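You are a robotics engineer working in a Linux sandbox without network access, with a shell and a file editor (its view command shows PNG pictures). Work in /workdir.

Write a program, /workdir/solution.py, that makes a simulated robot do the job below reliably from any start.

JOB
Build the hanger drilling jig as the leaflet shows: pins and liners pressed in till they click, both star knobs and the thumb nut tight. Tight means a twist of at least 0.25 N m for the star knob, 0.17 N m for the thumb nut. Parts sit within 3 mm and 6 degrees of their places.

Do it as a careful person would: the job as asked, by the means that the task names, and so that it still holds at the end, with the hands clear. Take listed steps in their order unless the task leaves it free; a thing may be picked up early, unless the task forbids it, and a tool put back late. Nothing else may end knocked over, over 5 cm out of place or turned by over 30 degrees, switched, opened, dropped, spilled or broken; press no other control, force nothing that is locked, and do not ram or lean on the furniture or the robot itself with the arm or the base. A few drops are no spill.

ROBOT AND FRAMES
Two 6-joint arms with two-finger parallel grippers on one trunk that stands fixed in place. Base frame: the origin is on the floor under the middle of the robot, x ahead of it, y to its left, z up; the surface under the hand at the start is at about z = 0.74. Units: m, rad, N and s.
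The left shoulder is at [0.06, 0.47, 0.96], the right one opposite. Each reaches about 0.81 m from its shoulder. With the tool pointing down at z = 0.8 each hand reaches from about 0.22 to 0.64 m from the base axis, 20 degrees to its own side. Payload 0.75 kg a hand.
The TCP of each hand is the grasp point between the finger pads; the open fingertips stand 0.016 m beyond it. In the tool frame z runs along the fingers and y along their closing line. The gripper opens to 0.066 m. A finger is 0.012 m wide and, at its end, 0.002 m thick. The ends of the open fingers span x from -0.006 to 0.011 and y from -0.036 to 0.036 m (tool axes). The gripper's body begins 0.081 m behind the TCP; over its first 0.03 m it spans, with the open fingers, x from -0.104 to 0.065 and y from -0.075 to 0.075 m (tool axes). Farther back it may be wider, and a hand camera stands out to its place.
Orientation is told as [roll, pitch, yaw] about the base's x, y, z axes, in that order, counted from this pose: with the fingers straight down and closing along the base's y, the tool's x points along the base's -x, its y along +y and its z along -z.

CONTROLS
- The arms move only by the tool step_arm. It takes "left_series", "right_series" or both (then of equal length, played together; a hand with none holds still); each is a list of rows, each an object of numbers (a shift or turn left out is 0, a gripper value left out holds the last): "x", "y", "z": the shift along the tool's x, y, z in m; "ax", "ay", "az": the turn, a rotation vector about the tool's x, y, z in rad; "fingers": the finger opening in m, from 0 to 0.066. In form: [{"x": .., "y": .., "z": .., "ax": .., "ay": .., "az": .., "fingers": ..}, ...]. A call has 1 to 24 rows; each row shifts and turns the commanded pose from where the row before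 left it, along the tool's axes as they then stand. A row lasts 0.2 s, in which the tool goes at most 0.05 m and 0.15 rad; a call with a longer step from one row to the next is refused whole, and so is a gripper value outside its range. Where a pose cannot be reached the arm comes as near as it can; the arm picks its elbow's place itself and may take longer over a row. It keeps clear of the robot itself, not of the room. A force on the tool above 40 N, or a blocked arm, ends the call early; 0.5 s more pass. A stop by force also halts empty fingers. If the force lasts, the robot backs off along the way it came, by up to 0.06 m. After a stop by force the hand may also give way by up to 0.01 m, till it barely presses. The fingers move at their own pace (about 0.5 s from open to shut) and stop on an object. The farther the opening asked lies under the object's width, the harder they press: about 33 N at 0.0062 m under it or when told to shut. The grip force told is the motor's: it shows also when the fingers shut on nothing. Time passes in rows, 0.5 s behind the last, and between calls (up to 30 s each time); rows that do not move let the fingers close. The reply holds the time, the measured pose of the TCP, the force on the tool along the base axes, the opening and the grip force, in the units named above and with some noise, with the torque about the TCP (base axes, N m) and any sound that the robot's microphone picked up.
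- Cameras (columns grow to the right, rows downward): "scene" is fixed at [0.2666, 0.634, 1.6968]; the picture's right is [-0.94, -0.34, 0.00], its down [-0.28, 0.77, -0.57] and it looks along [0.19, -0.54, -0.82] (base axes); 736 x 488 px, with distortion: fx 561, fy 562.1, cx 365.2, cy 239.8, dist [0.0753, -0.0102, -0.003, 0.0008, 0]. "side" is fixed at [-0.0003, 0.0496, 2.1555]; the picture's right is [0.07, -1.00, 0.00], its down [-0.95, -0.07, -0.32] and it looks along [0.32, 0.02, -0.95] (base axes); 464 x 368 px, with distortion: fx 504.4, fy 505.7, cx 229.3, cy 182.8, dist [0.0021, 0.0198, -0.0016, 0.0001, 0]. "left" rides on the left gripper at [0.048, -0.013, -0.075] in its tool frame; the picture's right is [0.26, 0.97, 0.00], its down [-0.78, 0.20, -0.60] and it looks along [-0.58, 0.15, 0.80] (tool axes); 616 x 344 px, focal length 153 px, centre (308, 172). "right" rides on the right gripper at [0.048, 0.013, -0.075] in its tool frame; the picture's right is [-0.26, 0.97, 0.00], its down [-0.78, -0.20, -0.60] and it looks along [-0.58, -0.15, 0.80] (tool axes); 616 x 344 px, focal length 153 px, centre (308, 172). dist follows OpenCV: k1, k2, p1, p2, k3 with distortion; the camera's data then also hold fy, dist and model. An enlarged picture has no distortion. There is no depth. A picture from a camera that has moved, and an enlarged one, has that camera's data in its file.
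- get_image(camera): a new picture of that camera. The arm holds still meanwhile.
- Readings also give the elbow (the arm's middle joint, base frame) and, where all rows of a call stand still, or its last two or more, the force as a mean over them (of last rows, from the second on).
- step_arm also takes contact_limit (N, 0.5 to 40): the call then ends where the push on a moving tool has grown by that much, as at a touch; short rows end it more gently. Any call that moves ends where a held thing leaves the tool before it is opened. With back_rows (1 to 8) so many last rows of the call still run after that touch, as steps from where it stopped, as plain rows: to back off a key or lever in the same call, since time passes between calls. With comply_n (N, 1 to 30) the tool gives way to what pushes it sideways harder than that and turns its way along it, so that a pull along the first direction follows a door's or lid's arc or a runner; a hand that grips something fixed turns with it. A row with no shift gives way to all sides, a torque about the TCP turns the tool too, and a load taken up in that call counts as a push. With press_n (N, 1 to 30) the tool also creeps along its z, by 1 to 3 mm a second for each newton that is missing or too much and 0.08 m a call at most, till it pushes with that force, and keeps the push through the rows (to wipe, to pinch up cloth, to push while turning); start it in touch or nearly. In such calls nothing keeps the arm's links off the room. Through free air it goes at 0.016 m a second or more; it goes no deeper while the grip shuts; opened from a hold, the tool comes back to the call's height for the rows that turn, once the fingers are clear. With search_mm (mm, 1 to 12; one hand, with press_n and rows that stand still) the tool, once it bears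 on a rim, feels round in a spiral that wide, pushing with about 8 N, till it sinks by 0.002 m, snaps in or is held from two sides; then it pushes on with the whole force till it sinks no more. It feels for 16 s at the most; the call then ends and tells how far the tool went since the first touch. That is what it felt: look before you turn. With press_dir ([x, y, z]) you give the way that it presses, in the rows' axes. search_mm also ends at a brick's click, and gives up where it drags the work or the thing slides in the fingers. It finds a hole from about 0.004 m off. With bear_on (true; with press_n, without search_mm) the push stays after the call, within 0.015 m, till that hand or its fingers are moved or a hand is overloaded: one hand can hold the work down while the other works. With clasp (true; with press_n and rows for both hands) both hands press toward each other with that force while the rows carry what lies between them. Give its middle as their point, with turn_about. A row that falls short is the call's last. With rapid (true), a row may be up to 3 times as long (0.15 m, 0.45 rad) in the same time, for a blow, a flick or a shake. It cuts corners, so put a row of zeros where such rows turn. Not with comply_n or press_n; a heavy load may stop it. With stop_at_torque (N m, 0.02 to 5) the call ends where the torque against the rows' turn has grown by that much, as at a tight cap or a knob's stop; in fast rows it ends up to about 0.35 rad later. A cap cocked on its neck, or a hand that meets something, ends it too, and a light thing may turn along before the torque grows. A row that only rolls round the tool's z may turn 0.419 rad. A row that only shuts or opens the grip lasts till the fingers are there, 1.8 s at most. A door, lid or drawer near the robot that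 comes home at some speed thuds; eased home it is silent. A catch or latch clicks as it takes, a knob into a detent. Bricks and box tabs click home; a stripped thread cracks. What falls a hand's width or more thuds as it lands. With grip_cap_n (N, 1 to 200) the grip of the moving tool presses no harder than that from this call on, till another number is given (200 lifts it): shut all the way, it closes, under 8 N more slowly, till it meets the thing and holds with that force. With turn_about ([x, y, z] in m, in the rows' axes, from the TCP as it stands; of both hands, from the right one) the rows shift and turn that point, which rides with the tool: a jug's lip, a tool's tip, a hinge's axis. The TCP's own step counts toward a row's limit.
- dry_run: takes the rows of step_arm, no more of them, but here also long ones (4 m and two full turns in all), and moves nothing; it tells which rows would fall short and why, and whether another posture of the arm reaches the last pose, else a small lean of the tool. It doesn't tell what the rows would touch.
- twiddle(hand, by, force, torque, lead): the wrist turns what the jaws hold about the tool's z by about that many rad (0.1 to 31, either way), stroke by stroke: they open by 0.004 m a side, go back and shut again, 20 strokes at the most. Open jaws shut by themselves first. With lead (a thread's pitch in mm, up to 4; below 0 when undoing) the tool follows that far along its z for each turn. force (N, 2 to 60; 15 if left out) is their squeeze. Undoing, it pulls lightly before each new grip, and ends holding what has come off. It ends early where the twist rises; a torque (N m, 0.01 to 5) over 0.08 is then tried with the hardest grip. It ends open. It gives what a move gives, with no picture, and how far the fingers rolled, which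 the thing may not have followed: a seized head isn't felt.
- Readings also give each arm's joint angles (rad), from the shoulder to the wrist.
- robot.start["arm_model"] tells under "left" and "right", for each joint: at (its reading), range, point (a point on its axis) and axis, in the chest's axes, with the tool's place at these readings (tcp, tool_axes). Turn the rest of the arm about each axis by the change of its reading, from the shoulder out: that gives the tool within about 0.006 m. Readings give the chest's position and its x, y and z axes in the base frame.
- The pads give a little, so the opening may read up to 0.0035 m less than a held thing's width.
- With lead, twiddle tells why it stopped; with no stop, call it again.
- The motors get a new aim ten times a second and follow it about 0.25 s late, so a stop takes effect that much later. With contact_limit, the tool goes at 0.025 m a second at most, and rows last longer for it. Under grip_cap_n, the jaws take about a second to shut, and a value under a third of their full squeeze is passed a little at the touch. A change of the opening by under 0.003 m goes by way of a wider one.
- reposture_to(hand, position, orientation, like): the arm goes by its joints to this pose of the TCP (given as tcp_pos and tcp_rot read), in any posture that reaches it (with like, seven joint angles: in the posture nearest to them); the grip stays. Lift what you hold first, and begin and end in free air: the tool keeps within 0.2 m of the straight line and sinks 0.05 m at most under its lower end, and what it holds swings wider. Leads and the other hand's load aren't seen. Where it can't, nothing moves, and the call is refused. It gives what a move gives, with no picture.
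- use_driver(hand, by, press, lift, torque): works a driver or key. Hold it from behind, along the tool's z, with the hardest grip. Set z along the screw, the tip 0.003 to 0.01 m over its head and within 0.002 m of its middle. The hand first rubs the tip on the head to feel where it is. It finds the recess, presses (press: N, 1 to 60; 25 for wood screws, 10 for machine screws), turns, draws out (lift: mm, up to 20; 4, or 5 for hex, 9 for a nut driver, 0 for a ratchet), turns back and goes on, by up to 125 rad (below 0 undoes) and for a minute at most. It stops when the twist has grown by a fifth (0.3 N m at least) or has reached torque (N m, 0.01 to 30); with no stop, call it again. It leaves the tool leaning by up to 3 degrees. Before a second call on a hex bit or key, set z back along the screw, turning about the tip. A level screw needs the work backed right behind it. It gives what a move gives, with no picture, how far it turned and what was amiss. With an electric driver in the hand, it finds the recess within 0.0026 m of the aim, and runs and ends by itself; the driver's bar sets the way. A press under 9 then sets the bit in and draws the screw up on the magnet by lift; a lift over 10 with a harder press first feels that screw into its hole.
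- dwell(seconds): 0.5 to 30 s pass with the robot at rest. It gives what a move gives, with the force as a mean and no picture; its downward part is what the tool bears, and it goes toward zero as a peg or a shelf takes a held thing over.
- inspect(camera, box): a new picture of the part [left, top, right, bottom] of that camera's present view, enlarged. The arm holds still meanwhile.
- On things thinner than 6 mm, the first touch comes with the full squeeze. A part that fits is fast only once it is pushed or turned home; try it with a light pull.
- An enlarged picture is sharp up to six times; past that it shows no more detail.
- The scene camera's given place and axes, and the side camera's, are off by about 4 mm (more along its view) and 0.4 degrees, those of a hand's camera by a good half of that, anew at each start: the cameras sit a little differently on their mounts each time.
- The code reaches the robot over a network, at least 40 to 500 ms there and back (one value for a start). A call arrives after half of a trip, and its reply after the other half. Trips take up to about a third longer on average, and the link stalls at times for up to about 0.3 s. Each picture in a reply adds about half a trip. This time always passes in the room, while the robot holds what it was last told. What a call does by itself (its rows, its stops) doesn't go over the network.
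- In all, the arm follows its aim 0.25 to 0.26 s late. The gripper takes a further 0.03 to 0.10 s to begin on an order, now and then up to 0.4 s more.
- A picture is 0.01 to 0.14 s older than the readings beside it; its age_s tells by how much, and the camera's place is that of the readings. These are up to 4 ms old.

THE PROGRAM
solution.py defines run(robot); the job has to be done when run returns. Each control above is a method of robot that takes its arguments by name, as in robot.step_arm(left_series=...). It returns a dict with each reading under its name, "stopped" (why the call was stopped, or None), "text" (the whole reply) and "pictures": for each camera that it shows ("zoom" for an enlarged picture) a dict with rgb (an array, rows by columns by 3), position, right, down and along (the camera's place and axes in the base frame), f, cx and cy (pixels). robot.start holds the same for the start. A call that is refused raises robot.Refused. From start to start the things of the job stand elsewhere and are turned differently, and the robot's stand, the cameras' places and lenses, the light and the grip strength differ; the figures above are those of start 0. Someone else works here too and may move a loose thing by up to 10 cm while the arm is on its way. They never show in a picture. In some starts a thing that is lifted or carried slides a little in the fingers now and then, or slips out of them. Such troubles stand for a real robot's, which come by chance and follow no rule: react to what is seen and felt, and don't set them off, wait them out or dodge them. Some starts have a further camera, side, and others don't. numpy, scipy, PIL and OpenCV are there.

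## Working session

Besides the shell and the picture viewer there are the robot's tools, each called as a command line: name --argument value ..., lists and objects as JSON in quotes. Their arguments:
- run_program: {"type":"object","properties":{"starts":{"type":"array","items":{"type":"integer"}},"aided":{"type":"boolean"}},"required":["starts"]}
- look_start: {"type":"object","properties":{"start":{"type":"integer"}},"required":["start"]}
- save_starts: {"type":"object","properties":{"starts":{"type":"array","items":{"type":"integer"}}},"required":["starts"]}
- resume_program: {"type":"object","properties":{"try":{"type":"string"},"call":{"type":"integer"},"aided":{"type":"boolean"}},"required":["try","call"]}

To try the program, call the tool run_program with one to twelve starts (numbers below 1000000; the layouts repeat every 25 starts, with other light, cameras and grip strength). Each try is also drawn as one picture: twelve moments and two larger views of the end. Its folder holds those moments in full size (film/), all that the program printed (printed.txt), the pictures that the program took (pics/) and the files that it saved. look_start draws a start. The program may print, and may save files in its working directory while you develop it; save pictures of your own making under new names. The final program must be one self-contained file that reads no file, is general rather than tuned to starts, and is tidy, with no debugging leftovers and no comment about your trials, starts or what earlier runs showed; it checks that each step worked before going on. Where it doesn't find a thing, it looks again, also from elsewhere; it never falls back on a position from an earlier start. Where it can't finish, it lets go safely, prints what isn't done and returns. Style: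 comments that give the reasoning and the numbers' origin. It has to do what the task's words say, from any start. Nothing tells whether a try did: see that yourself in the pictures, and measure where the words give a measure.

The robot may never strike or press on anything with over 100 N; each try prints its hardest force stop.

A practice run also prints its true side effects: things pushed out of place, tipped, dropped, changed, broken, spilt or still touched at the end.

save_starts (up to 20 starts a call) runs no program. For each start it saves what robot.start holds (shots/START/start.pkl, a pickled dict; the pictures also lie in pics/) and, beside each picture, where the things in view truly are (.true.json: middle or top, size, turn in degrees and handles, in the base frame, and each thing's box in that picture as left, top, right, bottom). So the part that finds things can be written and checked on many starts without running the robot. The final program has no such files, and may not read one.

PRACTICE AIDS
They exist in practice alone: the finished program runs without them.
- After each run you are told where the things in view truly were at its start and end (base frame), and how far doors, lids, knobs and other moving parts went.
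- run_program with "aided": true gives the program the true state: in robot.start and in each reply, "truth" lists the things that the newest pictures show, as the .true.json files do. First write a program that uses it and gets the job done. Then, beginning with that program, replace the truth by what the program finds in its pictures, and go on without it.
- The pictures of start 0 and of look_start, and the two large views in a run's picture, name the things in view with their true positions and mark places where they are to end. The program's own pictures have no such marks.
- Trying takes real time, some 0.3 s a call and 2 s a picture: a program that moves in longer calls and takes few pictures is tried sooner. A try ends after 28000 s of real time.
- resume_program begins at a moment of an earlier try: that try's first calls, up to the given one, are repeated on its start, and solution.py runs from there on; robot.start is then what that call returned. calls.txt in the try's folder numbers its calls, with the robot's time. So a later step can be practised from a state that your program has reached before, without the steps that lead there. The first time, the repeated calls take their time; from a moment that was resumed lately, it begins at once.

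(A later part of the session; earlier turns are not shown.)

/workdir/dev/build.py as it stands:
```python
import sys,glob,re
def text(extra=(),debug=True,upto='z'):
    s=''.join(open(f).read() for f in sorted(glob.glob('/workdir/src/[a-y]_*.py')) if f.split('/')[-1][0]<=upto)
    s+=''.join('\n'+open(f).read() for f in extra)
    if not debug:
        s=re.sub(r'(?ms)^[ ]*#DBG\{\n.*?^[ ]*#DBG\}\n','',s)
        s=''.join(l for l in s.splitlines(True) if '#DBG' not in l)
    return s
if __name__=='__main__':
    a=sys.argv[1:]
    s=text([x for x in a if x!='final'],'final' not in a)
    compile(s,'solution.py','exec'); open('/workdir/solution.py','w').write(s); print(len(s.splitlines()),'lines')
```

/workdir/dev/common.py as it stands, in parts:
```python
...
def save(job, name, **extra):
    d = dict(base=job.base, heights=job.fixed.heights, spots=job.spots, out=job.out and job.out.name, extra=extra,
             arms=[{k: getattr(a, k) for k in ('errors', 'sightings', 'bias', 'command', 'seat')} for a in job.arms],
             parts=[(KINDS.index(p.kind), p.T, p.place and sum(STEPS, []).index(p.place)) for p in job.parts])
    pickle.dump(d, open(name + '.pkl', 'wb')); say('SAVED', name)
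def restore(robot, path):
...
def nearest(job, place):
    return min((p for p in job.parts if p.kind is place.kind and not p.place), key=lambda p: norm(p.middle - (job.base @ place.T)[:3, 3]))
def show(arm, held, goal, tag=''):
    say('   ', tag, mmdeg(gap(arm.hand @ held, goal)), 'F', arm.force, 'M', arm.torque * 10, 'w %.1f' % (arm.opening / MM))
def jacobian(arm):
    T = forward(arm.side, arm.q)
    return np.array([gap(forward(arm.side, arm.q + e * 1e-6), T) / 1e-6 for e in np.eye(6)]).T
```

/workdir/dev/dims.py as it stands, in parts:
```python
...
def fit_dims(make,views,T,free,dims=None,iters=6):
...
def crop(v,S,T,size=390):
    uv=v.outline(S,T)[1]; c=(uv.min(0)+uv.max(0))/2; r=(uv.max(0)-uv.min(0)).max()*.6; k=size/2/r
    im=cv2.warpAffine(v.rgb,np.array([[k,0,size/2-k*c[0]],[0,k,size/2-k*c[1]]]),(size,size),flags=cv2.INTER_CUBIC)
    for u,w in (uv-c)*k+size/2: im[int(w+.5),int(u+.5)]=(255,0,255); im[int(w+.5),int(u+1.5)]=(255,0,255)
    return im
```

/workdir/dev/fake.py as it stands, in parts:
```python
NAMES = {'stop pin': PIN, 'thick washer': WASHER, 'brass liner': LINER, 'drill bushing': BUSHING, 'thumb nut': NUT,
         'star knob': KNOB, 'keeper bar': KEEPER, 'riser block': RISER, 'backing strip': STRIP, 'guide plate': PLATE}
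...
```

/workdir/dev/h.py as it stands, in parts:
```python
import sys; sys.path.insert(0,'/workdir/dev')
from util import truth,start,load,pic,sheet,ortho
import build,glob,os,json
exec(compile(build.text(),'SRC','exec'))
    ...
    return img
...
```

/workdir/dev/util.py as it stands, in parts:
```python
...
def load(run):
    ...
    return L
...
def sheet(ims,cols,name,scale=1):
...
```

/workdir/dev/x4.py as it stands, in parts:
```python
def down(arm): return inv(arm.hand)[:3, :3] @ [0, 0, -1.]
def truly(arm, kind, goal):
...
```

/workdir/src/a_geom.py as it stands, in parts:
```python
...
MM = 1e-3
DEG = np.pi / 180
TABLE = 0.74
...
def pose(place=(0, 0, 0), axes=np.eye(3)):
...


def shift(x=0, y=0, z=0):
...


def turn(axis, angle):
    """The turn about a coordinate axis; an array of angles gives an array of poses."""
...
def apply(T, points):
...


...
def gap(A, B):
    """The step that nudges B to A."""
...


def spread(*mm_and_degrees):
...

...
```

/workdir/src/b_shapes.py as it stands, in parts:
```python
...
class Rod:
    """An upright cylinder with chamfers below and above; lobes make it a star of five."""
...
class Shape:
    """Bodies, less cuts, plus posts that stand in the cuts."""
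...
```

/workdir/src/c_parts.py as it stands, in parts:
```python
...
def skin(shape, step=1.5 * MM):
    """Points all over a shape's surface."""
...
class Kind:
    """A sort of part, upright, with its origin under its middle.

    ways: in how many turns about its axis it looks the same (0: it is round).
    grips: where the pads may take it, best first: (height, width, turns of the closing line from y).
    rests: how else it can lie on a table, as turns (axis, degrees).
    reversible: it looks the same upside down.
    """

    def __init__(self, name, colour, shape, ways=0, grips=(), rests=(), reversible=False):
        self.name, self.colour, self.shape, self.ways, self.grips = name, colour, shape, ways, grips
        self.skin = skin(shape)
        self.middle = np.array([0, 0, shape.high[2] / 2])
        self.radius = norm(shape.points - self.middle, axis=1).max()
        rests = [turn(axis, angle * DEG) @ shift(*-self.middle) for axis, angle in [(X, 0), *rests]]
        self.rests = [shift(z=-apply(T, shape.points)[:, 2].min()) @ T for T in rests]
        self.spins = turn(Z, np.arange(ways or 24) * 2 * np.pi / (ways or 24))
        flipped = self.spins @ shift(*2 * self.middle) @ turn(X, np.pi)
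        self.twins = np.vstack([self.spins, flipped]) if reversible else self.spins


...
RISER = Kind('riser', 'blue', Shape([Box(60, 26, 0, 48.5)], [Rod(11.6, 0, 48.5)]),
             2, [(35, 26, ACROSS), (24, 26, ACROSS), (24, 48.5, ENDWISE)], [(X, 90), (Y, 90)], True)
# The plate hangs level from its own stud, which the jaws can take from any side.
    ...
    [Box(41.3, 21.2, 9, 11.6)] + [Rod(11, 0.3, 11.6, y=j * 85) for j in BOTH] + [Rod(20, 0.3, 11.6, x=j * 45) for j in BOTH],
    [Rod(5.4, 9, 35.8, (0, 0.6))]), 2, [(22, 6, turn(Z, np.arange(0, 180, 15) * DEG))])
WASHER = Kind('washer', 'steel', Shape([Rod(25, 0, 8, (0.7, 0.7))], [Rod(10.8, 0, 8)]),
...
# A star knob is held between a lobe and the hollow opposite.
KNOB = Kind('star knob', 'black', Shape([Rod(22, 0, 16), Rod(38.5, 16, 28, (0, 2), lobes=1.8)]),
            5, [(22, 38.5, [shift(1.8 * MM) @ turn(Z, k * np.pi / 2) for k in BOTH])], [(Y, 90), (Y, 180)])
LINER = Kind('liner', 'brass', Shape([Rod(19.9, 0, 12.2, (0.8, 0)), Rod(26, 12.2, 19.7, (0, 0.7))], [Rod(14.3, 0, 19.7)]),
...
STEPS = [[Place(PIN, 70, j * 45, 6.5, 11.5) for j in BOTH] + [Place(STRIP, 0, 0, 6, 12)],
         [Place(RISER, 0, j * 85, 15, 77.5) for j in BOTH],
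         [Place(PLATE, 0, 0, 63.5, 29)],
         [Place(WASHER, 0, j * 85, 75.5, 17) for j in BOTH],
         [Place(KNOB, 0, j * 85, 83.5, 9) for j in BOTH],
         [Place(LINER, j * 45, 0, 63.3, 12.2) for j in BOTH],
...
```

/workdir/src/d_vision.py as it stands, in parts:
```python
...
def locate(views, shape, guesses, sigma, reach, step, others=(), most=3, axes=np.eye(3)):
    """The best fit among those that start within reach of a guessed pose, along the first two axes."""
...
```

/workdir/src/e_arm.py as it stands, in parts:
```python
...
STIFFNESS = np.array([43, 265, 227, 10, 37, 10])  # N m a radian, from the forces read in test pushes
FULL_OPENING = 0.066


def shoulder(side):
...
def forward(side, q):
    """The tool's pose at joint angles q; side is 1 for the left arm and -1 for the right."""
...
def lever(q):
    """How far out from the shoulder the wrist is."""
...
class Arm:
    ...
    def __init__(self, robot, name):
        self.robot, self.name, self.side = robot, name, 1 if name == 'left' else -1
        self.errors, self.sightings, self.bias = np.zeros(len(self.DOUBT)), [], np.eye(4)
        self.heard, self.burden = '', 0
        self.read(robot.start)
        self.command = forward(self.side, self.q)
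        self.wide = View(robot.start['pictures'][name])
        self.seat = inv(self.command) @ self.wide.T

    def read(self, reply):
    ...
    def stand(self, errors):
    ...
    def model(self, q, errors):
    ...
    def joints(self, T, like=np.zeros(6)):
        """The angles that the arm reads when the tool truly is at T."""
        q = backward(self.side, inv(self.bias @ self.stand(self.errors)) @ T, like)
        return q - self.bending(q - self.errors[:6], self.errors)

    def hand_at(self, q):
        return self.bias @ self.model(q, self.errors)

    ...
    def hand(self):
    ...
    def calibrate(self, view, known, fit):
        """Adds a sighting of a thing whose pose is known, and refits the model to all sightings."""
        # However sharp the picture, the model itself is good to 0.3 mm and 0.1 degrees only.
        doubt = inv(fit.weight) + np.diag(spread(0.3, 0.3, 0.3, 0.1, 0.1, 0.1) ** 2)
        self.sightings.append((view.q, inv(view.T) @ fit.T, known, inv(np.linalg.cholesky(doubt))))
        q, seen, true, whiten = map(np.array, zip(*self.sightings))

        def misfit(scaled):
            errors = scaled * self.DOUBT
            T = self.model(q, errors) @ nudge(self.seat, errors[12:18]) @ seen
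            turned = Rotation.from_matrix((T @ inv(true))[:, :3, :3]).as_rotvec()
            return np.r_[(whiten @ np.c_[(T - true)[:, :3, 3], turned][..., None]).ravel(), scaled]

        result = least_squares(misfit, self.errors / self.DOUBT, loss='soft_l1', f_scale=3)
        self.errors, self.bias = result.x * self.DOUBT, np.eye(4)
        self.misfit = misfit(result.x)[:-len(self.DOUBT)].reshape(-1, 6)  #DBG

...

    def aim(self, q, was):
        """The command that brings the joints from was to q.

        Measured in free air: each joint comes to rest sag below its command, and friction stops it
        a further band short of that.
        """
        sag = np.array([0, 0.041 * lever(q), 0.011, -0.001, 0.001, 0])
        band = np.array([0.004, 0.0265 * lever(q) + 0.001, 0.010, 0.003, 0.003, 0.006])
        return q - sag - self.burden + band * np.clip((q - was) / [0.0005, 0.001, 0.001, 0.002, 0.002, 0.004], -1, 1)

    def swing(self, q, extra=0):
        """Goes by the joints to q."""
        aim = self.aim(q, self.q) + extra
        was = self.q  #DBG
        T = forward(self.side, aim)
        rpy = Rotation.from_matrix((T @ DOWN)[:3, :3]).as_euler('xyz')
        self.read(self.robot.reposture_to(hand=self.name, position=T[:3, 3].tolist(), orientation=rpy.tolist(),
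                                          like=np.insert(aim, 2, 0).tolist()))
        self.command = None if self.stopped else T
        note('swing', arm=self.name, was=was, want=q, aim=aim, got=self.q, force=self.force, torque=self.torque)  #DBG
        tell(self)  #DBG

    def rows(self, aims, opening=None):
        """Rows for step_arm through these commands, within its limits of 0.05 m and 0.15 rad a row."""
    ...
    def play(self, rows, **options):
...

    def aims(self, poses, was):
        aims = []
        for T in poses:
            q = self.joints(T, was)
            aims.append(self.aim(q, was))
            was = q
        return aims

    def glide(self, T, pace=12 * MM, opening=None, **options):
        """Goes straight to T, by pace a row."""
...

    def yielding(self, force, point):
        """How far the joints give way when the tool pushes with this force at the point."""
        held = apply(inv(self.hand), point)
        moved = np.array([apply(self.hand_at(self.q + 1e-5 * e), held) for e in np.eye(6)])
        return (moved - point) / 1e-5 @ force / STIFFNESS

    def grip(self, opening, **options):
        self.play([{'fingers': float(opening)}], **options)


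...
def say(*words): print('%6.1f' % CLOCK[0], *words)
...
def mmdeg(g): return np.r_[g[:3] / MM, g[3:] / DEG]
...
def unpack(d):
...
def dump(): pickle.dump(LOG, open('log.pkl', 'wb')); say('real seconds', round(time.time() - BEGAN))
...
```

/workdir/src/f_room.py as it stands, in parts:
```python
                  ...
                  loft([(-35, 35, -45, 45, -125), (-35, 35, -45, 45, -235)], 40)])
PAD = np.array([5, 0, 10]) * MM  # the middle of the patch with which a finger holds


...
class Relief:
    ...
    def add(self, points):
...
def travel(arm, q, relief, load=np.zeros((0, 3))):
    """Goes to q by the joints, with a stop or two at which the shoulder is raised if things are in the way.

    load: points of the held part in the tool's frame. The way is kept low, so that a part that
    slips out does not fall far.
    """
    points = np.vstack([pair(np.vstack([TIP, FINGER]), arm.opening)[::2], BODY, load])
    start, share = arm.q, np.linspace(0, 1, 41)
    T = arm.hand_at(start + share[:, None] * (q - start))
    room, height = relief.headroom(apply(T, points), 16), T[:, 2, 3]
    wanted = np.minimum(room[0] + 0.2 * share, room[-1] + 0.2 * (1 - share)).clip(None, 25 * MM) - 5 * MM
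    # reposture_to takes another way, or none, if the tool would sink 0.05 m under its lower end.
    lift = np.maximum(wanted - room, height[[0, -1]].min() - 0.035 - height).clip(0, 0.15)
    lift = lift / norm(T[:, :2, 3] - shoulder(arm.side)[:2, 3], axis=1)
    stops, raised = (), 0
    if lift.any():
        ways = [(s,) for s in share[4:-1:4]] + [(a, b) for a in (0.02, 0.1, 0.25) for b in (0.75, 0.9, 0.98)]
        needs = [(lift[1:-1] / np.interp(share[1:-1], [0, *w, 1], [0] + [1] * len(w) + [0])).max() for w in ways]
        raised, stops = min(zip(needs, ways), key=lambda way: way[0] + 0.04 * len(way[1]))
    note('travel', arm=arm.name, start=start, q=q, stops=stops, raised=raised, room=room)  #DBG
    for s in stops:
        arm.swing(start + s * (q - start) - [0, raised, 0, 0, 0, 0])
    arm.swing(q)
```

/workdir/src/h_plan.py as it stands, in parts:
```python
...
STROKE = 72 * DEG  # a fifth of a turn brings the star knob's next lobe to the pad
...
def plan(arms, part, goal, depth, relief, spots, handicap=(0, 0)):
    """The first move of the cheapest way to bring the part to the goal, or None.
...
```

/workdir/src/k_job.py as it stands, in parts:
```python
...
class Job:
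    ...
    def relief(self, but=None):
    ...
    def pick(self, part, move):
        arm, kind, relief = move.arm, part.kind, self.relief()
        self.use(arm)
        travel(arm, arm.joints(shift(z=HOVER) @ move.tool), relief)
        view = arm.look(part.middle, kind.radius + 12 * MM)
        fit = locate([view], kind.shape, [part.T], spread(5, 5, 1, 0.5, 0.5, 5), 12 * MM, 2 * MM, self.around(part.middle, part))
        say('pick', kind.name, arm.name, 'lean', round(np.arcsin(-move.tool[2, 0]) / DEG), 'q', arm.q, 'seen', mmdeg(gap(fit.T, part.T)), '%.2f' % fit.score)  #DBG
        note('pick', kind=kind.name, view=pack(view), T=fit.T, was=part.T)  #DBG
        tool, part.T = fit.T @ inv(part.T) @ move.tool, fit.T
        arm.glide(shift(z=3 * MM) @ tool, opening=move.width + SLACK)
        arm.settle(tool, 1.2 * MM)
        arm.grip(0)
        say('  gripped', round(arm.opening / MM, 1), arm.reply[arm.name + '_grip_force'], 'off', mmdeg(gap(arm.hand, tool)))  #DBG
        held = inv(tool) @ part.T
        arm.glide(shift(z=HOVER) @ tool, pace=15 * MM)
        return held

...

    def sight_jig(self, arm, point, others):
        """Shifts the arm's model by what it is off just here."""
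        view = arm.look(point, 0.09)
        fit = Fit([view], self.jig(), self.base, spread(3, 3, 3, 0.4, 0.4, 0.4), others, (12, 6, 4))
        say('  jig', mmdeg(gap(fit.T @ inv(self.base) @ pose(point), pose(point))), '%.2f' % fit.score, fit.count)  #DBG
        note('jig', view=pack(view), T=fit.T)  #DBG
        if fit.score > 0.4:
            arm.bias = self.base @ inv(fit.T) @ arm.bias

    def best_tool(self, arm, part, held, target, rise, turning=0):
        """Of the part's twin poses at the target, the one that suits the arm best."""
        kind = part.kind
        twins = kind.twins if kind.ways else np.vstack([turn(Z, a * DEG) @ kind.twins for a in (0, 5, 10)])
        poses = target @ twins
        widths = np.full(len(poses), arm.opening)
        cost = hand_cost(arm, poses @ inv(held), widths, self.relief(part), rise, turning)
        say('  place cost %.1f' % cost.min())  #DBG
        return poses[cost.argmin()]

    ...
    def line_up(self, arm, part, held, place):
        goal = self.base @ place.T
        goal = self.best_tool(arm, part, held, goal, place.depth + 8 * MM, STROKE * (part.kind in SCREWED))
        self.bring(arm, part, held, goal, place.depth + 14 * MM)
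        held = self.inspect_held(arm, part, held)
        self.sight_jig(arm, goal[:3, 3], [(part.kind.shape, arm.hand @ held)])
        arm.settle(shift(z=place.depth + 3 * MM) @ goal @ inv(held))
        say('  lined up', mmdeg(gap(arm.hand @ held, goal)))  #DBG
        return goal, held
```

View /workdir/pics/a.png

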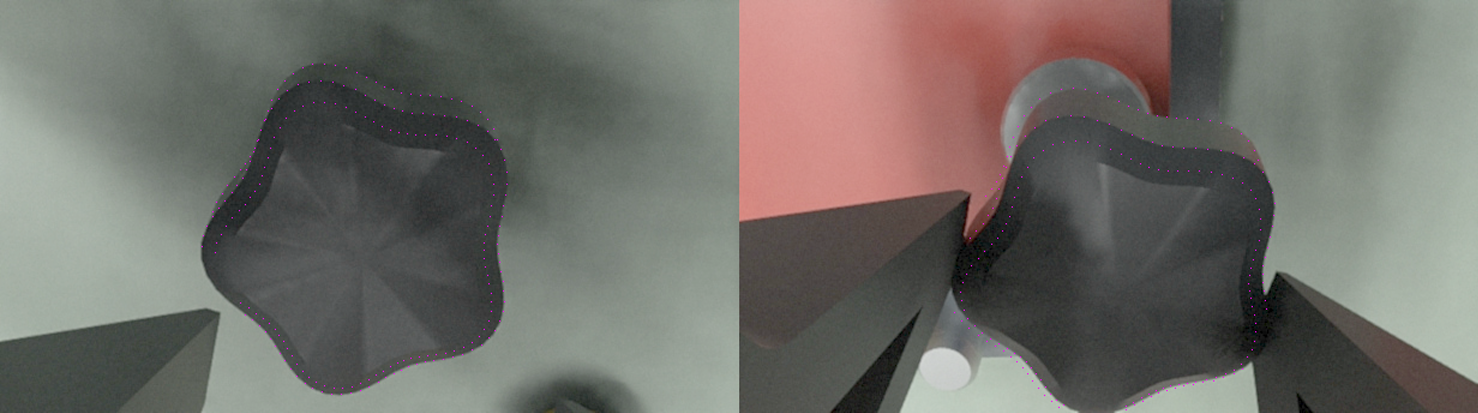

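```bash
cd /workdir && python3 - <<'E'
import sys; sys.path.insert(0,'dev')
from h import *
for e in load('015'):
    if e['tag']=='close': print({k:(v if k not in('view','T') else '') for k,v in e.items()})
E
cat dev/x1.py
```

```text
{'tag': 'close', 't': 32.3, 'thing': {'name': 'guide plate', 'centre': [0.532, 0.259, 0.758], 'size': [0.2, 0.14, 0.036], 'yaw': -15.0, 'tilt': 0, 'foot_top_z': [0.74, 0.776]}, 'view': ''}
{'tag': 'close', 't': 34.4, 'thing': {'name': 'guide plate', 'centre': [0.532, 0.259, 0.758], 'size': [0.2, 0.14, 0.036], 'yaw': -15.0, 'tilt': 0, 'foot_top_z': [0.74, 0.776]}, 'view': ''}
{'tag': 'close', 't': 36.5, 'thing': {'name': 'guide plate', 'centre': [0.532, 0.259, 0.758], 'size': [0.2, 0.14, 0.036], 'yaw': -15.0, 'tilt': 0, 'foot_top_z': [0.74, 0.776]}, 'view': ''}
{'tag': 'close', 't': 38.9, 'thing': {'name': 'backing strip', 'centre': [0.324, 0.209, 0.746], 'size': [0.04, 0.13, 0.012], 'yaw': 70.0, 'tilt': 0, 'foot_top_z': [0.74, 0.752]}, 'view': ''}
{'tag': 'close', 't': 41.4, 'thing': {'name': 'backing strip', 'centre': [0.324, 0.209, 0.746], 'size': [0.04, 0.13, 0.012], 'yaw': 70.0, 'tilt': 0, 'foot_top_z': [0.74, 0.752]}, 'view': ''}
{'tag': 'close', 't': 43.8, 'thing': {'name': 'riser block', 'centre': [0.32, 0.285, 0.764], 'size': [0.026, 0.06, 0.049], 'yaw': -82.0, 'tilt': 0, 'foot_top_z': [0.74, 0.789]}, 'view': ''}
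{'tag': 'close', 't': 70.3, 'thing': {'name': 'thick washer', 'centre': [0.324, -0.042, 0.744], 'size': [0.025, 0.024, 0.008], 'yaw': 168.0, 'tilt': 0, 'foot_top_z': [0.74, 0.748]}, 'view': ''}
{'tag': 'close', 't': 72.6, 'thing': {'name': 'thick washer', 'centre': [0.324, -0.042, 0.744], 'size': [0.025, 0.024, 0.008], 'yaw': 168.0, 'tilt': 0, 'foot_top_z': [0.74, 0.748]}, 'view': ''}
{'tag': 'close', 't': 76.2, 'thing': {'name': 'star knob', 'centre': [0.514, -0.273, 0.754], 'size': [0.041, 0.039, 0.028], 'yaw': -38.0, 'tilt': 0, 'foot_top_z': [0.74, 0.768]}, 'view': ''}
{'tag': 'close', 't': 78.5, 'thing': {'name': 'star knob', 'centre': [0.514, -0.273, 0.754], 'size': [0.041, 0.039, 0.028], 'yaw': -38.0, 'tilt': 0, 'foot_top_z': [0.74, 0.768]}, 'view': ''}
{'tag': 'close', 't': 81.4, 'thing': {'name': 'star knob', 'centre': [0.514, -0.273, 0.754], 'size': [0.041, 0.039, 0.028], 'yaw': -38.0, 'tilt': 0, 'foot_top_z': [0.74, 0.768]}, 'view': ''}
{'tag': 'close', 't': 84.9, 'thing': {'name': 'keeper bar', 'centre': [0.398, -0.076, 0.751], 'size': [0.02, 0.064, 0.021], 'yaw': -11.0, 'tilt': 0, 'foot_top_z': [0.74, 0.761]}, 'view': ''}
{'tag': 'close', 't': 87.0, 'thing': {'name': 'keeper bar', 'centre': [0.398, -0.076, 0.751], 'size': [0.02, 0.064, 0.021], 'yaw': -11.0, 'tilt': 0, 'foot_top_z': [0.74, 0.761]}, 'view': ''}
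{'tag': 'close', 't': 89.9, 'thing': {'name': 'keeper bar', 'centre': [0.398, -0.076, 0.751], 'size': [0.02, 0.064, 0.021], 'yaw': -11.0, 'tilt': 0, 'foot_top_z': [0.74, 0.761]}, 'view': ''}
{'tag': 'close', 't': 93.1, 'thing': {'name': 'brass liner', 'centre': [0.4, -0.178, 0.75], 'size': [0.026, 0.025, 0.02], 'yaw': -135.0, 'tilt': 0, 'foot_top_z': [0.74, 0.759]}, 'view': ''}
{'tag': 'close', 't': 95.7, 'thing': {'name': 'brass liner', 'centre': [0.4, -0.178, 0.75], 'size': [0.026, 0.025, 0.02], 'yaw': -135.0, 'tilt': 0, 'foot_top_z': [0.74, 0.759]}, 'view': ''}
{'tag': 'close', 't': 99.8, 'thing': {'name': 'brass liner', 'centre': [0.4, -0.178, 0.75], 'size': [0.026, 0.025, 0.02], 'yaw': -135.0, 'tilt': 0, 'foot_top_z': [0.74, 0.759]}, 'view': ''}
{'tag': 'close', 't': 103.2, 'thing': {'name': 'thumb nut', 'centre': [0.324, -0.131, 0.749], 'size': [0.025, 0.024, 0.018], 'yaw': 83.0, 'tilt': 0, 'foot_top_z': [0.74, 0.758]}, 'view': ''}
{'tag': 'close', 't': 105.8, 'thing': {'name': 'thumb nut', 'centre': [0.324, -0.131, 0.749], 'size': [0.025, 0.024, 0.018], 'yaw': 83.0, 'tilt': 0, 'foot_top_z': [0.74, 0.758]}, 'view': ''}
{'tag': 'close', 't': 108.5, 'thing': {'name': 'stop pin', 'centre': [0.483, -0.071, 0.76], 'size': [0.016, 0.016, 0.04], 'yaw': 0.0, 'tilt': 0, 'foot_top_z': [0.74, 0.78]}, 'view': ''}
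{'tag': 'close', 't': 111.0, 'thing': {'name': 'stop pin', 'centre': [0.483, -0.071, 0.76], 'size': [0.016, 0.016, 0.04], 'yaw': 0.0, 'tilt': 0, 'foot_top_z': [0.74, 0.78]}, 'view': ''}
{'tag': 'close', 't': 113.8, 'thing': {'name': 'stop pin', 'centre': [0.483, -0.071, 0.76], 'size': [0.016, 0.016, 0.04], 'yaw': 0.0, 'tilt': 0, 'foot_top_z': [0.74, 0.78]}, 'view': ''}
{'tag': 'close', 't': 117.4, 'thing': {'name': 'drill bushing', 'centre': [0.336, 0.109, 0.758], 'size': [0.032, 0.03, 0.037], 'yaw': 138.0, 'tilt': 0, 'foot_top_z': [0.74, 0.777]}, 'view': ''}
{'tag': 'close', 't': 119.1, 'thing': {'name': 'drill bushing', 'centre': [0.336, 0.109, 0.758], 'size': [0.032, 0.03, 0.037], 'yaw': 138.0, 'tilt': 0, 'foot_top_z': [0.74, 0.777]}, 'view': ''}
{'tag': 'close', 't': 121.8, 'thing': {'name': 'drill bushing', 'centre': [0.336, 0.109, 0.758], 'size': [0.032, 0.03, 0.037], 'yaw': 138.0, 'tilt': 0, 'foot_top_z': [0.74, 0.777]}, 'view': ''}
{'tag': 'close', 't': 124.4, 'thing': {'name': 'rack', 'centre': array([ 0.53, -0.16,  0.77])}, 'view': ''}
{'tag': 'close', 't': 126.2, 'thing': {'name': 'rack', 'centre': array([ 0.53, -0.16,  0.77])}, 'view': ''}
{'tag': 'close', 't': 128.2, 'thing': {'name': 'rack', 'centre': array([ 0.53, -0.16,  0.77])}, 'view': ''}
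NAMES = {'stop pin': PIN, 'thick washer': WASHER, 'brass liner': LINER, 'drill bushing': BUSHING, 'thumb nut': NUT,
         'star knob': KNOB, 'keeper bar': KEEPER, 'riser block': RISER, 'backing strip': STRIP, 'guide plate': PLATE}
def true_pose(t):
    k = NAMES[t['name']]
    return pose(t['centre']) @ turn(Z, (t['yaw'] + 90 * (k.ways == 2)) * DEG) @ shift(*-k.middle)
def run(robot):
    arms = [Arm(robot, n) for n in ('left', 'right')]
    things = {(t['name'], tuple(t['centre'])): t for t in robot.start['truth']}
    try:
        for a in arms: park(a)
        base = find_base(robot); note('base', T=base)
        relief = Relief(); relief.add(apply(base, skin(BASE))); relief.add(apply(shift(y=-.22) @ base, skin(make_rack(170, 130))))
        for t in things.values(): relief.add(apply(true_pose(t), NAMES[t['name']].skin))
        done = set()
        for a in arms:
            for v in calibrate(a, base, relief): note('cal', arm=a.name, view=pack(v))
            note('errors', errors=a.errors, sightings=list(a.sightings))
            todo = [t for t in things.values() if (t['name'] in ('guide plate', 'backing strip', 'riser block')) == (a.side > 0)]; todo.sort(key=lambda t: -np.hypot(t['centre'][0] - .06, t['centre'][1] - .47 * a.side) * (a.side > 0 or -1) if a.side > 0 else abs(np.hypot(t['centre'][0] - .06, t['centre'][1] + .47) - .5))
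            if a.side < 0: todo.append(dict(name='rack', centre=base[:3, 3] + [0, -.22, .03]))
            for t in todo:
                if t['name'] in done: continue
                done.add(t['name'])
                c = np.array(t['centre']); big = t['name'] in ('guide plate', 'backing strip', 'rack')
                for yaw, lean, d in ((0, 10, .07), (25, 35, .07), (0, 55, .1)):
                    T = within_reach(a, pose(c) @ leaning(bearing(a, c) + yaw * DEG, lean * DEG) @ shift(z=-d - .05 * big))
                    room = relief.headroom(apply(T, np.vstack([pair(np.vstack([TIP, FINGER]), .066), BODY])), 16)
                    T = shift(z=max(0, .015 - room)) @ T
                    q = a.joints(T)
                    if q[2] > 2.65: say('skip', t['name'], q); continue
                    try: travel(a, q, relief)
                    except robot.Refused as e: say('refused', t['name'], q * 100, e); continue
                    note('close', thing=t, view=pack(a.look(c + [.005, -.007, 0], .11 if big else .04)))
            travel(a, backward(a.side, shift(0.2, 0.62 * a.side, 1.06) @ leaning(0.8 * a.side, 0)), relief)
    finally:
        dump()
```

```bash
cd /workdir && cat > /tmp/t3.py <<'E'
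exec(open('/workdir/dev/dims.py').read())
def knob(d=38.5,lo=1.8,z0=17,z1=28,ch=3.2,hub=22,c0=0.01): return Shape([Rod(hub,0,z0),Rod(d,z0,z1,(0,ch),lobes=lo)])
L=load('015')
V=[e for e in L if e['tag']=='close' and e['thing']['name']=='star knob']
views=[unpack(e['view']) for e in V]
T=shift(*V[0]['thing']['centre'][:2],TABLE)@shift(.005,-.007)
f=locate(views,knob(),[T@turn(Z,a*DEG) for a in range(0,72,9)],spread(3,3,1,.3,.3,5),.012,.001,most=6)
print(mmdeg(gap(f.T,T)),f.score)
D,Ts=fit_dims(knob,views,f.T,['d','lo','z0','z1','ch','hub'])
S=knob(**D); ims=[]
for e in load('018'):
    if e.get('kind')=='star knob' and 'view' in e:
        v=unpack(e['view']); T=e['was']
        f=locate([v],S,[T@turn(Z,a*DEG) for a in range(0,72,9)],spread(3,3,1,1,1,5),.006,.001,most=6)
        print(mmdeg(gap(f.T,T)),f.score); views.append(v); Ts.append(f.T)
        fit_dims(knob,[v],f.T,['lo','z0','ch'],D)
for v,T in zip(views,Ts):
    v.rgb=np.uint8(255*(v.rgb/255)**.55); ims.append(crop(v,S,T))
sheet(ims,3,'a',1.2)
E
python3 /tmp/t3.py
```

```text
[ 2.84 -4.62  1.06 -0.02 -0.4  16.31] 0.3910237910913707Traceback (most recent call last):
  File "/tmp/t3.py", line 9, in <module>
    D,Ts=fit_dims(knob,views,f.T,['d','lo','z0','z1','ch','hub'])
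         ~~~~~~~~^^^^^^^^^^^^^^^^^^^^^^^^^^^^^^^^^^^^^^^^^^^^^^^^
  File "<string>", line 8, in fit_dims
  File "/tmp/t3.py", line 2, in knob
    def knob(d=38.5,lo=1.8,z0=17,z1=28,ch=3.2,hub=22,c0=0.01): return Shape([Rod(hub,0,z0),Rod(d,z0,z1,(0,ch),lobes=lo)])
                                                                                           ~~~^^^^^^^^^^^^^^^^^^^^^^^^^
  File "SRC", line 113, in __init__
TypeError: can't multiply sequence by non-int of type 'numpy.bool'
```

```bash
cd /workdir && sed -i 's/Rod(d,z0,z1,(0,ch),lobes=lo)/Rod(d,z0,z1,(0,float(ch)),lobes=lo)/' /tmp/t3.py && python3 /tmp/t3.py
```

```text
[ 2.84 -4.62  1.06 -0.02 -0.4  16.31] 0.3910237910913707
knob {'d': 38.02, 'lo': 1.8, 'z0': 16.37, 'z1': 28.53, 'ch': 3.3, 'hub': 21.51, 'c0': 0.01} [0.63 0.57 0.63] [ 520.14 -285.07  742.62   -0.42    0.46]
[-3.35 -0.4  -0.46  0.85  0.03 53.52] 0.6710714056974384
knob {'d': 38.02, 'lo': 1.8, 'z0': 15.2, 'z1': 28.53, 'ch': 3.34, 'hub': 21.51, 'c0': 0.01} [0.7] [321.88   6.12 739.36   0.37  -0.66]
[ 0.69  1.65 -1.91  0.78  0.82 55.45] 0.614228837278028
knob {'d': 38.02, 'lo': 1.85, 'z0': 15.05, 'z1': 28.53, 'ch': 3.31, 'hub': 21.51, 'c0': 0.01} [0.69] [530.99 149.82 843.58  -0.77   0.44]
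```

View /workdir/pics/a.png

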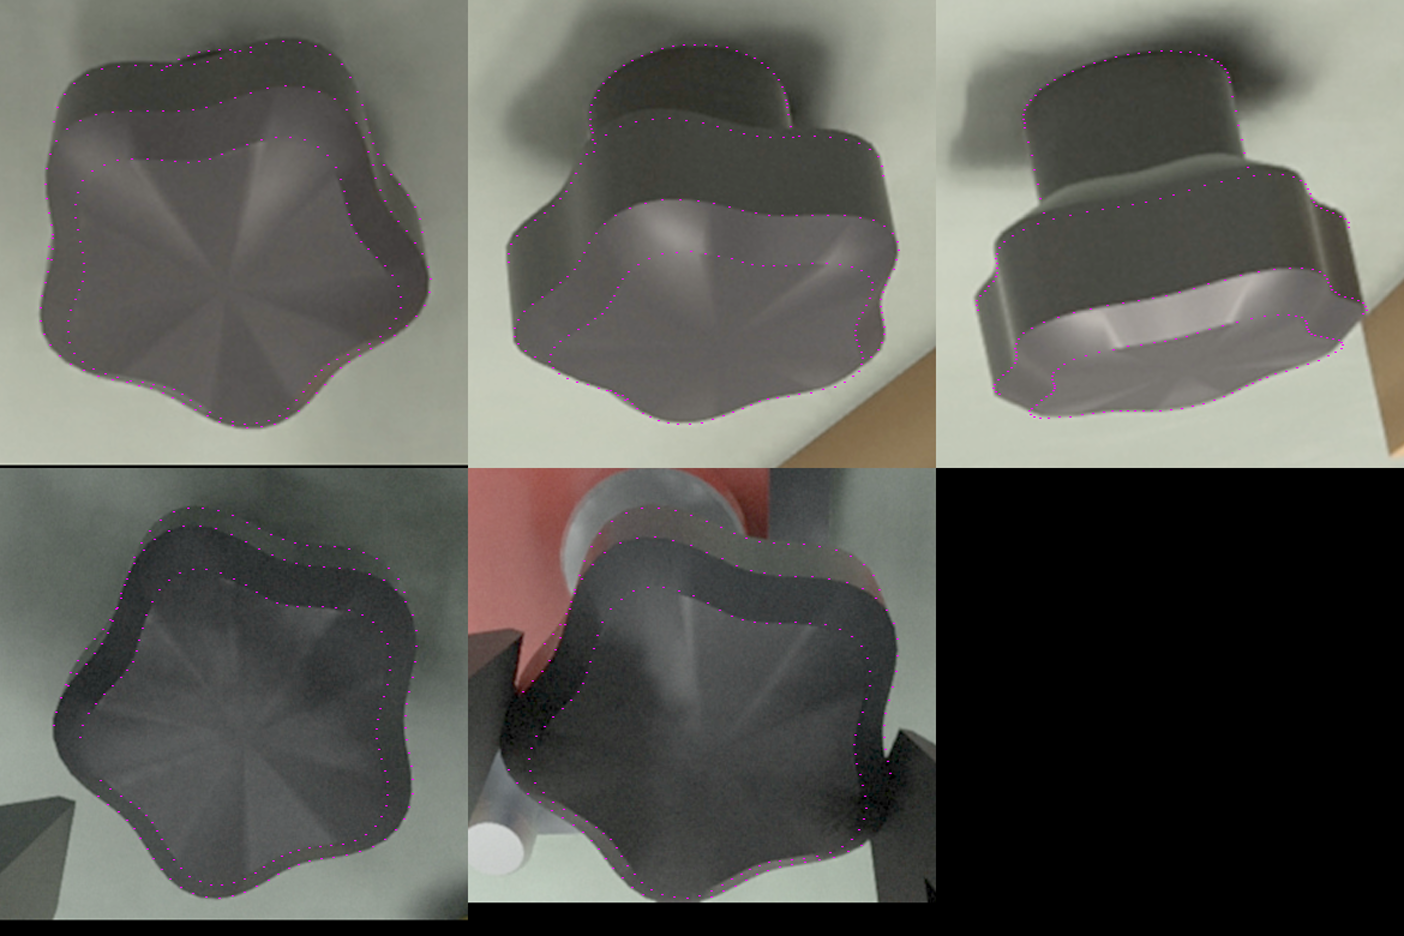

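```bash
cd /workdir && python3 - <<'E'
import sys; sys.path.insert(0,'dev')
from h import *
np.set_printoptions(precision=1)
L=load('018')
for e in L:
    if e['tag']=='swing' and 119<e['t']<225:
        s=1 if e['arm']=='left' else -1
        print('%5.1f'%e['t'],e['arm'][0],'move',np.clip((e['want']-e['was'])*1e3,-99,99)[:3],'aim-want',((e['aim']-e['want'])*1e3)[:3],'got-want',(e['got']-e['want'])*1e3,mmdeg(gap(forward(s,e['got']),forward(s,e['want'])))[:3])
    elif e['tag'] in('pick','held') and 119<e['t']<225: print(e['tag'],e['kind'])
E
```

```text
119.9 l move [ 99. -99.  99.] aim-want [  4.  -28.4  -1. ] got-want [-1.4  0.2 -3.1  4.9 -1.7 -2. ] [ 1.  -1.3  0.5]
pick backing strip
122.3 l move [ 1.9  5.9 -1. ] aim-want [  4.   -4.9 -21. ] got-want [-2.2  3.2 -8.5  1.7 -1.2 -0.3] [ 2.8 -1.8  0.2]
123.1 l move [ 2.2 -3.2  8.5] aim-want [  5.1 -28.4  -1. ] got-want [-0.8  3.1 -3.9 -0.3  2.   2.3] [ 0.7 -0.2 -0.5]
126.6 l move [  0.4 -99.  -20.6] aim-want [  3.1 -28.1 -21. ] got-want [-0.4  1.7 -5.5 -2.1  2.4 -2.2] [ 1.3 -0.6  0.7]
129.3 l move [ 19.  99. -99.] aim-want [  4.   -7.2 -21. ] got-want [  8.3   8.9 -10.5  -5.    0.3   1.7] [-1.7 -4.4 -1.7]
130.3 l move [ -7.9  99.  -10.1] aim-want [ -4.   -7.3 -21. ] got-want [ 2.1 -2.   3.2  1.6 -6.3 -1. ] [-0.6 -1.7  0.3]
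held backing strip
131.6 l move [-0.8 22.6 -6.6] aim-want [ -4.   -7.4 -21. ] got-want [ 0.   5.7 -9.6  2.1  7.7 -3.1] [-0.1 -0.3 -0.7]
136.3 l move [0. 0. 0.] aim-want [  0.  -23.6 -11. ] got-want [-0.1 -0.6 -0.3 -0.1  2.5  0.7] [-0.1  0.3  0.4]
140.2 l move [-99. -99.  99.] aim-want [ -4.  -36.8  -1. ] got-want [-2.3 -0.4  3.7  2.8 -5.4 -2.2] [ 0.5  0.5 -0.8]
142.5 l move [-99. -99.  99.] aim-want [ -4.  -29.6  -1. ] got-want [ 2.6 -3.7  0.3 -1.1 -7.4  3.5] [ 1.1 -1.1  0.3]
pick riser
144.9 l move [1.5 7.4 8. ] aim-want [ 4.  -5.2 -1. ] got-want [-1.5  0.4 -0.2  0.3 -7.8 -0.2] [ 1.5 -0.  -1. ]
145.7 l move [ 1.5 -0.4  0.2] aim-want [  4.8 -22.   -9.2] got-want [-0.1 -0.  -0.1 -1.6  1.4  0.1] [-0.1  0.4  0.1]
150.3 l move [ 99.  99. -99.] aim-want [  4.   -6.7 -21. ] got-want [ 6.3 34.6  0.6 -7.  -1.1  2.4] [ -2.2  -1.4 -19.9]
151.7 l move [ 99.  99. -99.] aim-want [  4.   -7.4 -21. ] got-want [ 9.2  7.3 -4.5 12.5  2.4 -2.9] [-6.1 -4.7 -4.6]
held riser
152.9 l move [-5.2 -0.2 18.9] aim-want [ -4.  -27.3  -1. ] got-want [ 0.7  0.7 -3.9 16.8  5.  -6.8] [-2.3 -0.9 -1.1]
153.7 l move [-0.7 -0.7  3.9] aim-want [ -4.3 -36.2   0.9] got-want [ 1.   1.   9.5 -3.9 -6.7  9.1] [-0.8  0.1 -3.4]
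154.5 l move [-1.  -1.  -9.5] aim-want [ -4.9 -41.  -21. ] got-want [-0.1 -1.2 12.6  7.9 -4.6 -0. ] [-2.   0.7 -4.5]
160.1 l move [0. 0. 0.] aim-want [  0.  -23.7 -11. ] got-want [-0.4 -0.1 -0.2 -0.   1.   4. ] [0.2 0.3 0.1]
164.1 l move [-99. -99.  99.] aim-want [ -4.  -37.3  -1. ] got-want [-2.9  3.7 -1.9 -0.  -1.5  6.5] [ 1.4  0.9 -1.5]
166.8 l move [-99. -99.  99.] aim-want [ -4.  -17.7  -1. ] got-want [ 1.6  1.4 -4.4  0.9 -0.6  2.5] [ 1.4 -1.2  0.6]
pick riser
169.3 l move [-6.9  9.7  5.7] aim-want [-4.  -2.6 -1. ] got-want [ 4.1  2.7 -5.9 -3.   3.3  8.5] [ 1.2 -1.3  0.2]
170.1 l move [-4.1 -2.7  5.9] aim-want [ -6.  -18.    1.9] got-want [ -5.    1.7  -1.5   9.4  -1.5 -13.4] [ 0.8  0.2 -0.2]
174.9 l move [ 99.  99. -99.] aim-want [  4.   -6.7 -21. ] got-want [-1.   9.9 -8.1 -1.9  8.2 -0.3] [ 0.4  0.9 -3. ]
175.9 l move [ 22.4  92.  -99. ] aim-want [  4.  -7. -21.] got-want [ 0.2  3.1  7.6  0.4 -6.   2.4] [-0.8  0.3 -4. ]
held riser
177.2 l move [ -4.8  62.4 -90.6] aim-want [ -4.   -7.2 -21. ] got-want [ 3.6  3.   5.2 -1.3 -6.2 -3. ] [-1.2 -1.4 -3.2]
178.0 l move [-3.6 -3.  -5.2] aim-want [ -5.8 -39.1 -23.6] got-want [ -0.7   5.6 -11.1   3.2   7.4   2.8] [ 0.3 -0.6  0.2]
183.9 l move [0. 0. 0.] aim-want [  0.  -23.1 -11. ] got-want [-0.  -1.1  1.1  0.   0.  -0. ] [-0.1  0.1  0.3]
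187.7 l move [-24.9 -99.   99. ] aim-want [ -4.  -37.9  -1. ] got-want [-1.2  3.  -3.5 -0.7  3.   0.5] [ 0.5  0.7 -0.6]
189.0 l move [-98.4 -99.   99. ] aim-want [ -4.  -34.3  -1. ] got-want [-1.   1.5  0.7  2.  -2.6  4. ] [ 0.1  0.1 -1. ]
pick guide plate
191.5 l move [ 1.3  5.8 -2.2] aim-want [  4.   -6.1 -21. ] got-want [ -1.4   4.3 -10.    2.4   5.2   1.3] [ 1.8 -0.3  0.3]
192.3 l move [ 1.4 -4.3 10. ] aim-want [  4.7 -34.2  -1. ] got-want [-0.5  5.3 -7.3 -1.1 -0.7 -0.8] [ 1.8 -0.5 -0.7]
193.1 l move [ 0.5 -5.3  7.3] aim-want [  4.9 -36.9   2.6] got-want [ 0.4 -0.7  4.6  3.  -3.3  1.4] [-1.2 -0.2 -0.9]
196.4 l move [  4.8 -99.  -14. ] aim-want [  4. -34. -21.] got-want [-1.7 14.6 -2.   4.8  5.8 -2.6] [-1.6  1.2 -7.5]
197.8 l move [ 99.  99. -99.] aim-want [  4.   -6.9 -21. ] got-want [ 6.5  6.7 12.9  2.  -4.3  1.1] [-4.4 -2.  -8.5]
198.8 l move [ 54.  99. -99.] aim-want [  4.   -7.3 -21. ] got-want [ 9.1  9.8  8.6  2.3  0.4 -0.7] [-6.1 -2.6 -9. ]
held guide plate
200.2 l move [ -7.8 -12.5  27.5] aim-want [ -4.  -39.6  -1. ] got-want [  1.8   9.  -10.8   3.1  11.   -4.4] [-1.5 -0.9 -2.3]
201.1 l move [-1.8 -9.  10.8] aim-want [ -4.9 -44.1   4.4] got-want [ 1.4  0.2  6.8  2.7 -4.6  1.8] [-1.4 -0.6 -2.2]
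201.9 l move [-1.4 -0.2 -6.8] aim-want [ -5.6 -30.8 -21. ] got-want [ 0.3 -3.1  2.6 -2.   4.2 -0.1] [-0.7  0.9  0.9]
206.5 l move [0. 0. 0.] aim-want [  0.  -23.5 -11. ] got-want [-0.3 -2.1  3.   0.7 -0.7  1.4] [-0.2  0.3  0.3]
211.8 l move [-99. -99.  99.] aim-want [ -4.  -13.1  -1. ] got-want [-3.9 -1.4 -2.2  5.1 -0.4  0.1] [ 0.5 -0.1  0.9]
214.3 r move [ 99.  99. -99.] aim-want [  4.   -5.7 -21. ] got-want [ 3.   0.7 -0.8 -1.5 -4.6 -0.4] [-0.3  1.2 -0.2]
pick washer
216.7 r move [-0.5  5.  -2.6] aim-want [ -4.   -5.6 -21. ] got-want [ 1.5  2.1 -4.7 -3.9 -3.4  2.4] [ 1.1  1.4 -0. ]
217.5 r move [-1.5 -2.1  4.7] aim-want [ -4.8 -31.9  -1. ] got-want [ 1.1  1.9 -2.  -3.2  1.6  0.6] [-0.3  0.1 -0.6]
221.7 r move [-84.8  99.  -99. ] aim-want [ -4.   -7.1 -21. ] got-want [-0.6 -0.9  9.2 -0.8 -7.3 -2.2] [-0.2 -0.9 -2.3]
222.6 r move [ -8.8  60.9 -86.5] aim-want [ -4.   -7.2 -21. ] got-want [ 1.2  4.  -1.4 -1.4  4.6  0.6] [-1.  -0.3 -2.4]
held washer
224.0 r move [ 1.1 -0.2 26. ] aim-want [  4.  -27.2  -1. ] got-want [-2.  -1.8  1.4  5.3  0.6  0.4] [ 0.1 -0.5  0.5]
```

```bash
cd /workdir && python3 - <<'E'
s=open('src/c_parts.py').read()
s=s.replace("""Shape([Rod(22, 0, 16), Rod(38.5, 16, 28, (0, 2), lobes=1.8)]),
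            5, [(22, 38.5,""","""Shape([Rod(21.8, 0, 15.7), Rod(38.3, 15.7, 28, (0, 3.3), lobes=1.85)]),
            5, [(20.5, 38.5,""")
s=s.replace("rests=(), reversible=False):","rests=(), reversible=False, weight=0.4):")
s=s.replace("""    reversible: it looks the same upside down.
""","""    reversible: it looks the same upside down.
    weight: in N, for the sag of the arm; the heavy ones are reckoned as aluminium.
""")
s=s.replace("        self.skin = skin(shape)\n","        self.skin, self.weight = skin(shape), weight\n")
s=s.replace("[(X, 90), (Y, 90)], True)","[(X, 90), (Y, 90)], True, 1.9)")
s=s.replace("turn(Z, np.arange(0, 180, 15) * DEG))])","turn(Z, np.arange(0, 180, 15) * DEG))], weight=4.3)")
open('src/c_parts.py','w').write(s)
s=open('dev/fake.py').read()
s=s.replace("90 * (k.ways == 2)","90 * (k.ways == 2) - 90 * (k.ways == 5)")
open('dev/fake.py','w').write(s)

s=open('src/e_arm.py').read()
s=s.replace("""self.errors, self.sightings, self.bias = np.zeros(len(self.DOUBT)), [], np.eye(4)
        self.heard, self.burden = '', 0""","""self.errors, self.sightings = np.zeros(len(self.DOUBT)), []
        self.heard, self.burden = '', 0""")
s=s.replace("inv(self.bias @ self.stand(self.errors))","inv(self.stand(self.errors))").replace("self.bias @ self.model(q, self.errors)","self.model(q, self.errors)")
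s=s.replace("self.errors, self.bias = result.x * self.DOUBT, np.eye(4)","self.errors = result.x * self.DOUBT")
a=s.index("    def aim(self"); b=s.index("        was = self.q  #DBG")
s=s[:a]+'''    def aim(self, q, heading, push=(0, 0, 0)):
        """The command that brings the joints to q, each coming along its heading, and there exerts push (N).

        Measured in free air: each joint comes to rest sag below its command, and friction stops it
        a further band short of that.
        """
        sag = np.array([0, 0.041 * lever(q), 0.011, -0.001, 0.001, 0])
        band = np.array([0.004, 0.0265 * lever(q) + 0.001, 0.010, 0.003, 0.003, 0.006])
        pads = apply(forward(self.side, q + 1e-5 * np.eye(7, 6)), PAD[None])[:, 0]
        torques = (pads[:6] - pads[6]) / 1e-5 @ np.add(push, [0, 0, self.burden])
        return q - sag + band * np.clip(heading / [0.0005, 0.001, 0.001, 0.002, 0.002, 0.004], -1, 1) + torques / STIFFNESS

    def swing(self, q, extra=0, high=False):
        """Goes by the joints to q. A long swing may overshoot, so with high it aims as if from below."""
        aim = self.aim(q, np.where([0, high, high, 0, 0, 0], -1, q - self.q)) + extra
'''+s[b:]
s=s.replace("aims.append(self.aim(q, was))","aims.append(self.aim(q, q - was, push))").replace("def aims(self, poses, was):","def aims(self, poses, was, push=(0, 0, 0)):")
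a=s.index("    def yielding"); b=s.index("    def grip(")
s=s[:a]+s[b:]
s=s.replace("FULL_OPENING = 0.066\n","FULL_OPENING = 0.066\nPAD = np.array([5, 0, 10]) * MM  # the middle of the patch with which a finger holds\n")
open('src/e_arm.py','w').write(s)
s=open('src/f_room.py').read()
s=s.replace("PAD = np.array([5, 0, 10]) * MM  # the middle of the patch with which a finger holds\n","")
s=s.replace("- [0, raised, 0, 0, 0, 0])\n    arm.swing(q)","- [0, raised, 0, 0, 0, 0], high=True)\n    arm.swing(q, high=True)")
open('src/f_room.py','w').write(s)
s=open('dev/common.py').read()
s=s.replace("'bias', ","")
s=s[:s.index("def jacobian")]+'''def truly(arm, kind, goal, fresh=False):
    if fresh: arm.robot.get_image(camera=arm.name)
    th = [t for t in arm.robot.last.get('truth', []) if NAMES.get(t['name']) is kind]
    if th:
        t = min(th, key=lambda t: norm(np.array(t['centre']) - goal[:3, 3])); say('   truth', t['centre'], t['yaw'], t['tilt'])
class Spy:
    def __init__(self, robot): self.robot, self.start, self.Refused, self.last = robot, robot.start, robot.Refused, {}
    def __getattr__(self, name):
        def call(**kw):
            r = getattr(self.robot, name)(**kw)
            if r.get('truth'): self.last = r
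            return r
        return call
'''
open('dev/common.py','w').write(s)
s=open('src/k_job.py').read()
a=s.index("    def sight_jig"); b=s.index("    def best_tool")
s=s[:a]+s[b:]
s=s.replace("        self.sight_jig(arm, goal[:3, 3], [(part.kind.shape, arm.hand @ held)])\n","        arm.glide(shift(z=place.depth + 3 * MM) @ goal @ inv(held), 6 * MM)\n")
s=s.replace("place.depth + 14 * MM)","place.depth + 8 * MM)")
s=s.replace("        held = inv(tool) @ part.T\n","        held, arm.burden = inv(tool) @ part.T, kind.weight\n")
open('src/k_job.py','w').write(s)
E
grep -n "SAVED" runs/018_start2/printed.txt; awk '$2>=280 && $2<=285' runs/018_start2/calls.txt
cat > dev/x5.py <<'E'
def about(T, axis, angle): return pose(axis) @ turn(Z, angle) @ pose(-axis) @ T
def run(robot):
    job, _ = restore(Spy(robot), '/workdir/runs/018_start2/p7.pkl')
    try:
        place = STEPS[4][1]; part = nearest(job, place); kind = KNOB
        for p in job.parts:
            if p.kind is KNOB: p.T = p.T @ turn(Z, -90 * DEG)
        move = plan(job.arms, part, job.base @ place.T, place.depth, job.relief(part), job.spots); arm = move.arm
        held = job.pick(part, move)
        goal, held = job.line_up(arm, part, held, place); truly(arm, kind, goal, 1)
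        tool = goal @ inv(held); axis = goal[:3, 3]
        arm.glide(shift(z=3 * MM) @ tool, 2 * MM); show(arm, held, goal, 'enter'); truly(arm, kind, goal, 1)
        save(job, 'k', goal=goal, held=held)
        z = arm.hand[2, 3] - tool[2, 3]
        for k in range(6):
            poses = [about(shift(z=z) @ tool, axis, -a * STROKE) for a in np.linspace(0, 1, 11)[1:]]
            arm.play(arm.rows(arm.aims(poses, arm.q, (0, 0, -2)))); show(arm, held, goal, 'turned'); truly(arm, kind, goal, 1)
            z = arm.hand[2, 3] - tool[2, 3]
            arm.grip(.052); arm.burden = 0; truly(arm, kind, goal, 1)
            poses = [about(shift(z=z) @ tool, axis, -a * STROKE) for a in np.linspace(1, 0, 11)[1:]]
            arm.play(arm.rows(arm.aims(poses, arm.q))); arm.grip(0); show(arm, held, goal, 'back')
        save(job, 'k2', goal=goal, held=held)
    finally:
        dump()
E
python3 dev/build.py dev/fake.py dev/common.py dev/x5.py
```

```text
19:  97.3 SAVED p0
35: 116.8 SAVED p1
50: 138.5 SAVED p2
65: 162.5 SAVED p3
80: 186.3 SAVED p4
95: 208.7 SAVED p5
110: 231.3 SAVED p6
131: 281.2 SAVED p7
140: 292.1 SAVED k
228 280.0 s step_arm
229 281.2 s step_arm
230 281.2 s inspect
231 282.8 s reposture_to
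232 284.1 s reposture_to
233 284.2 s inspect
1150 lines
```

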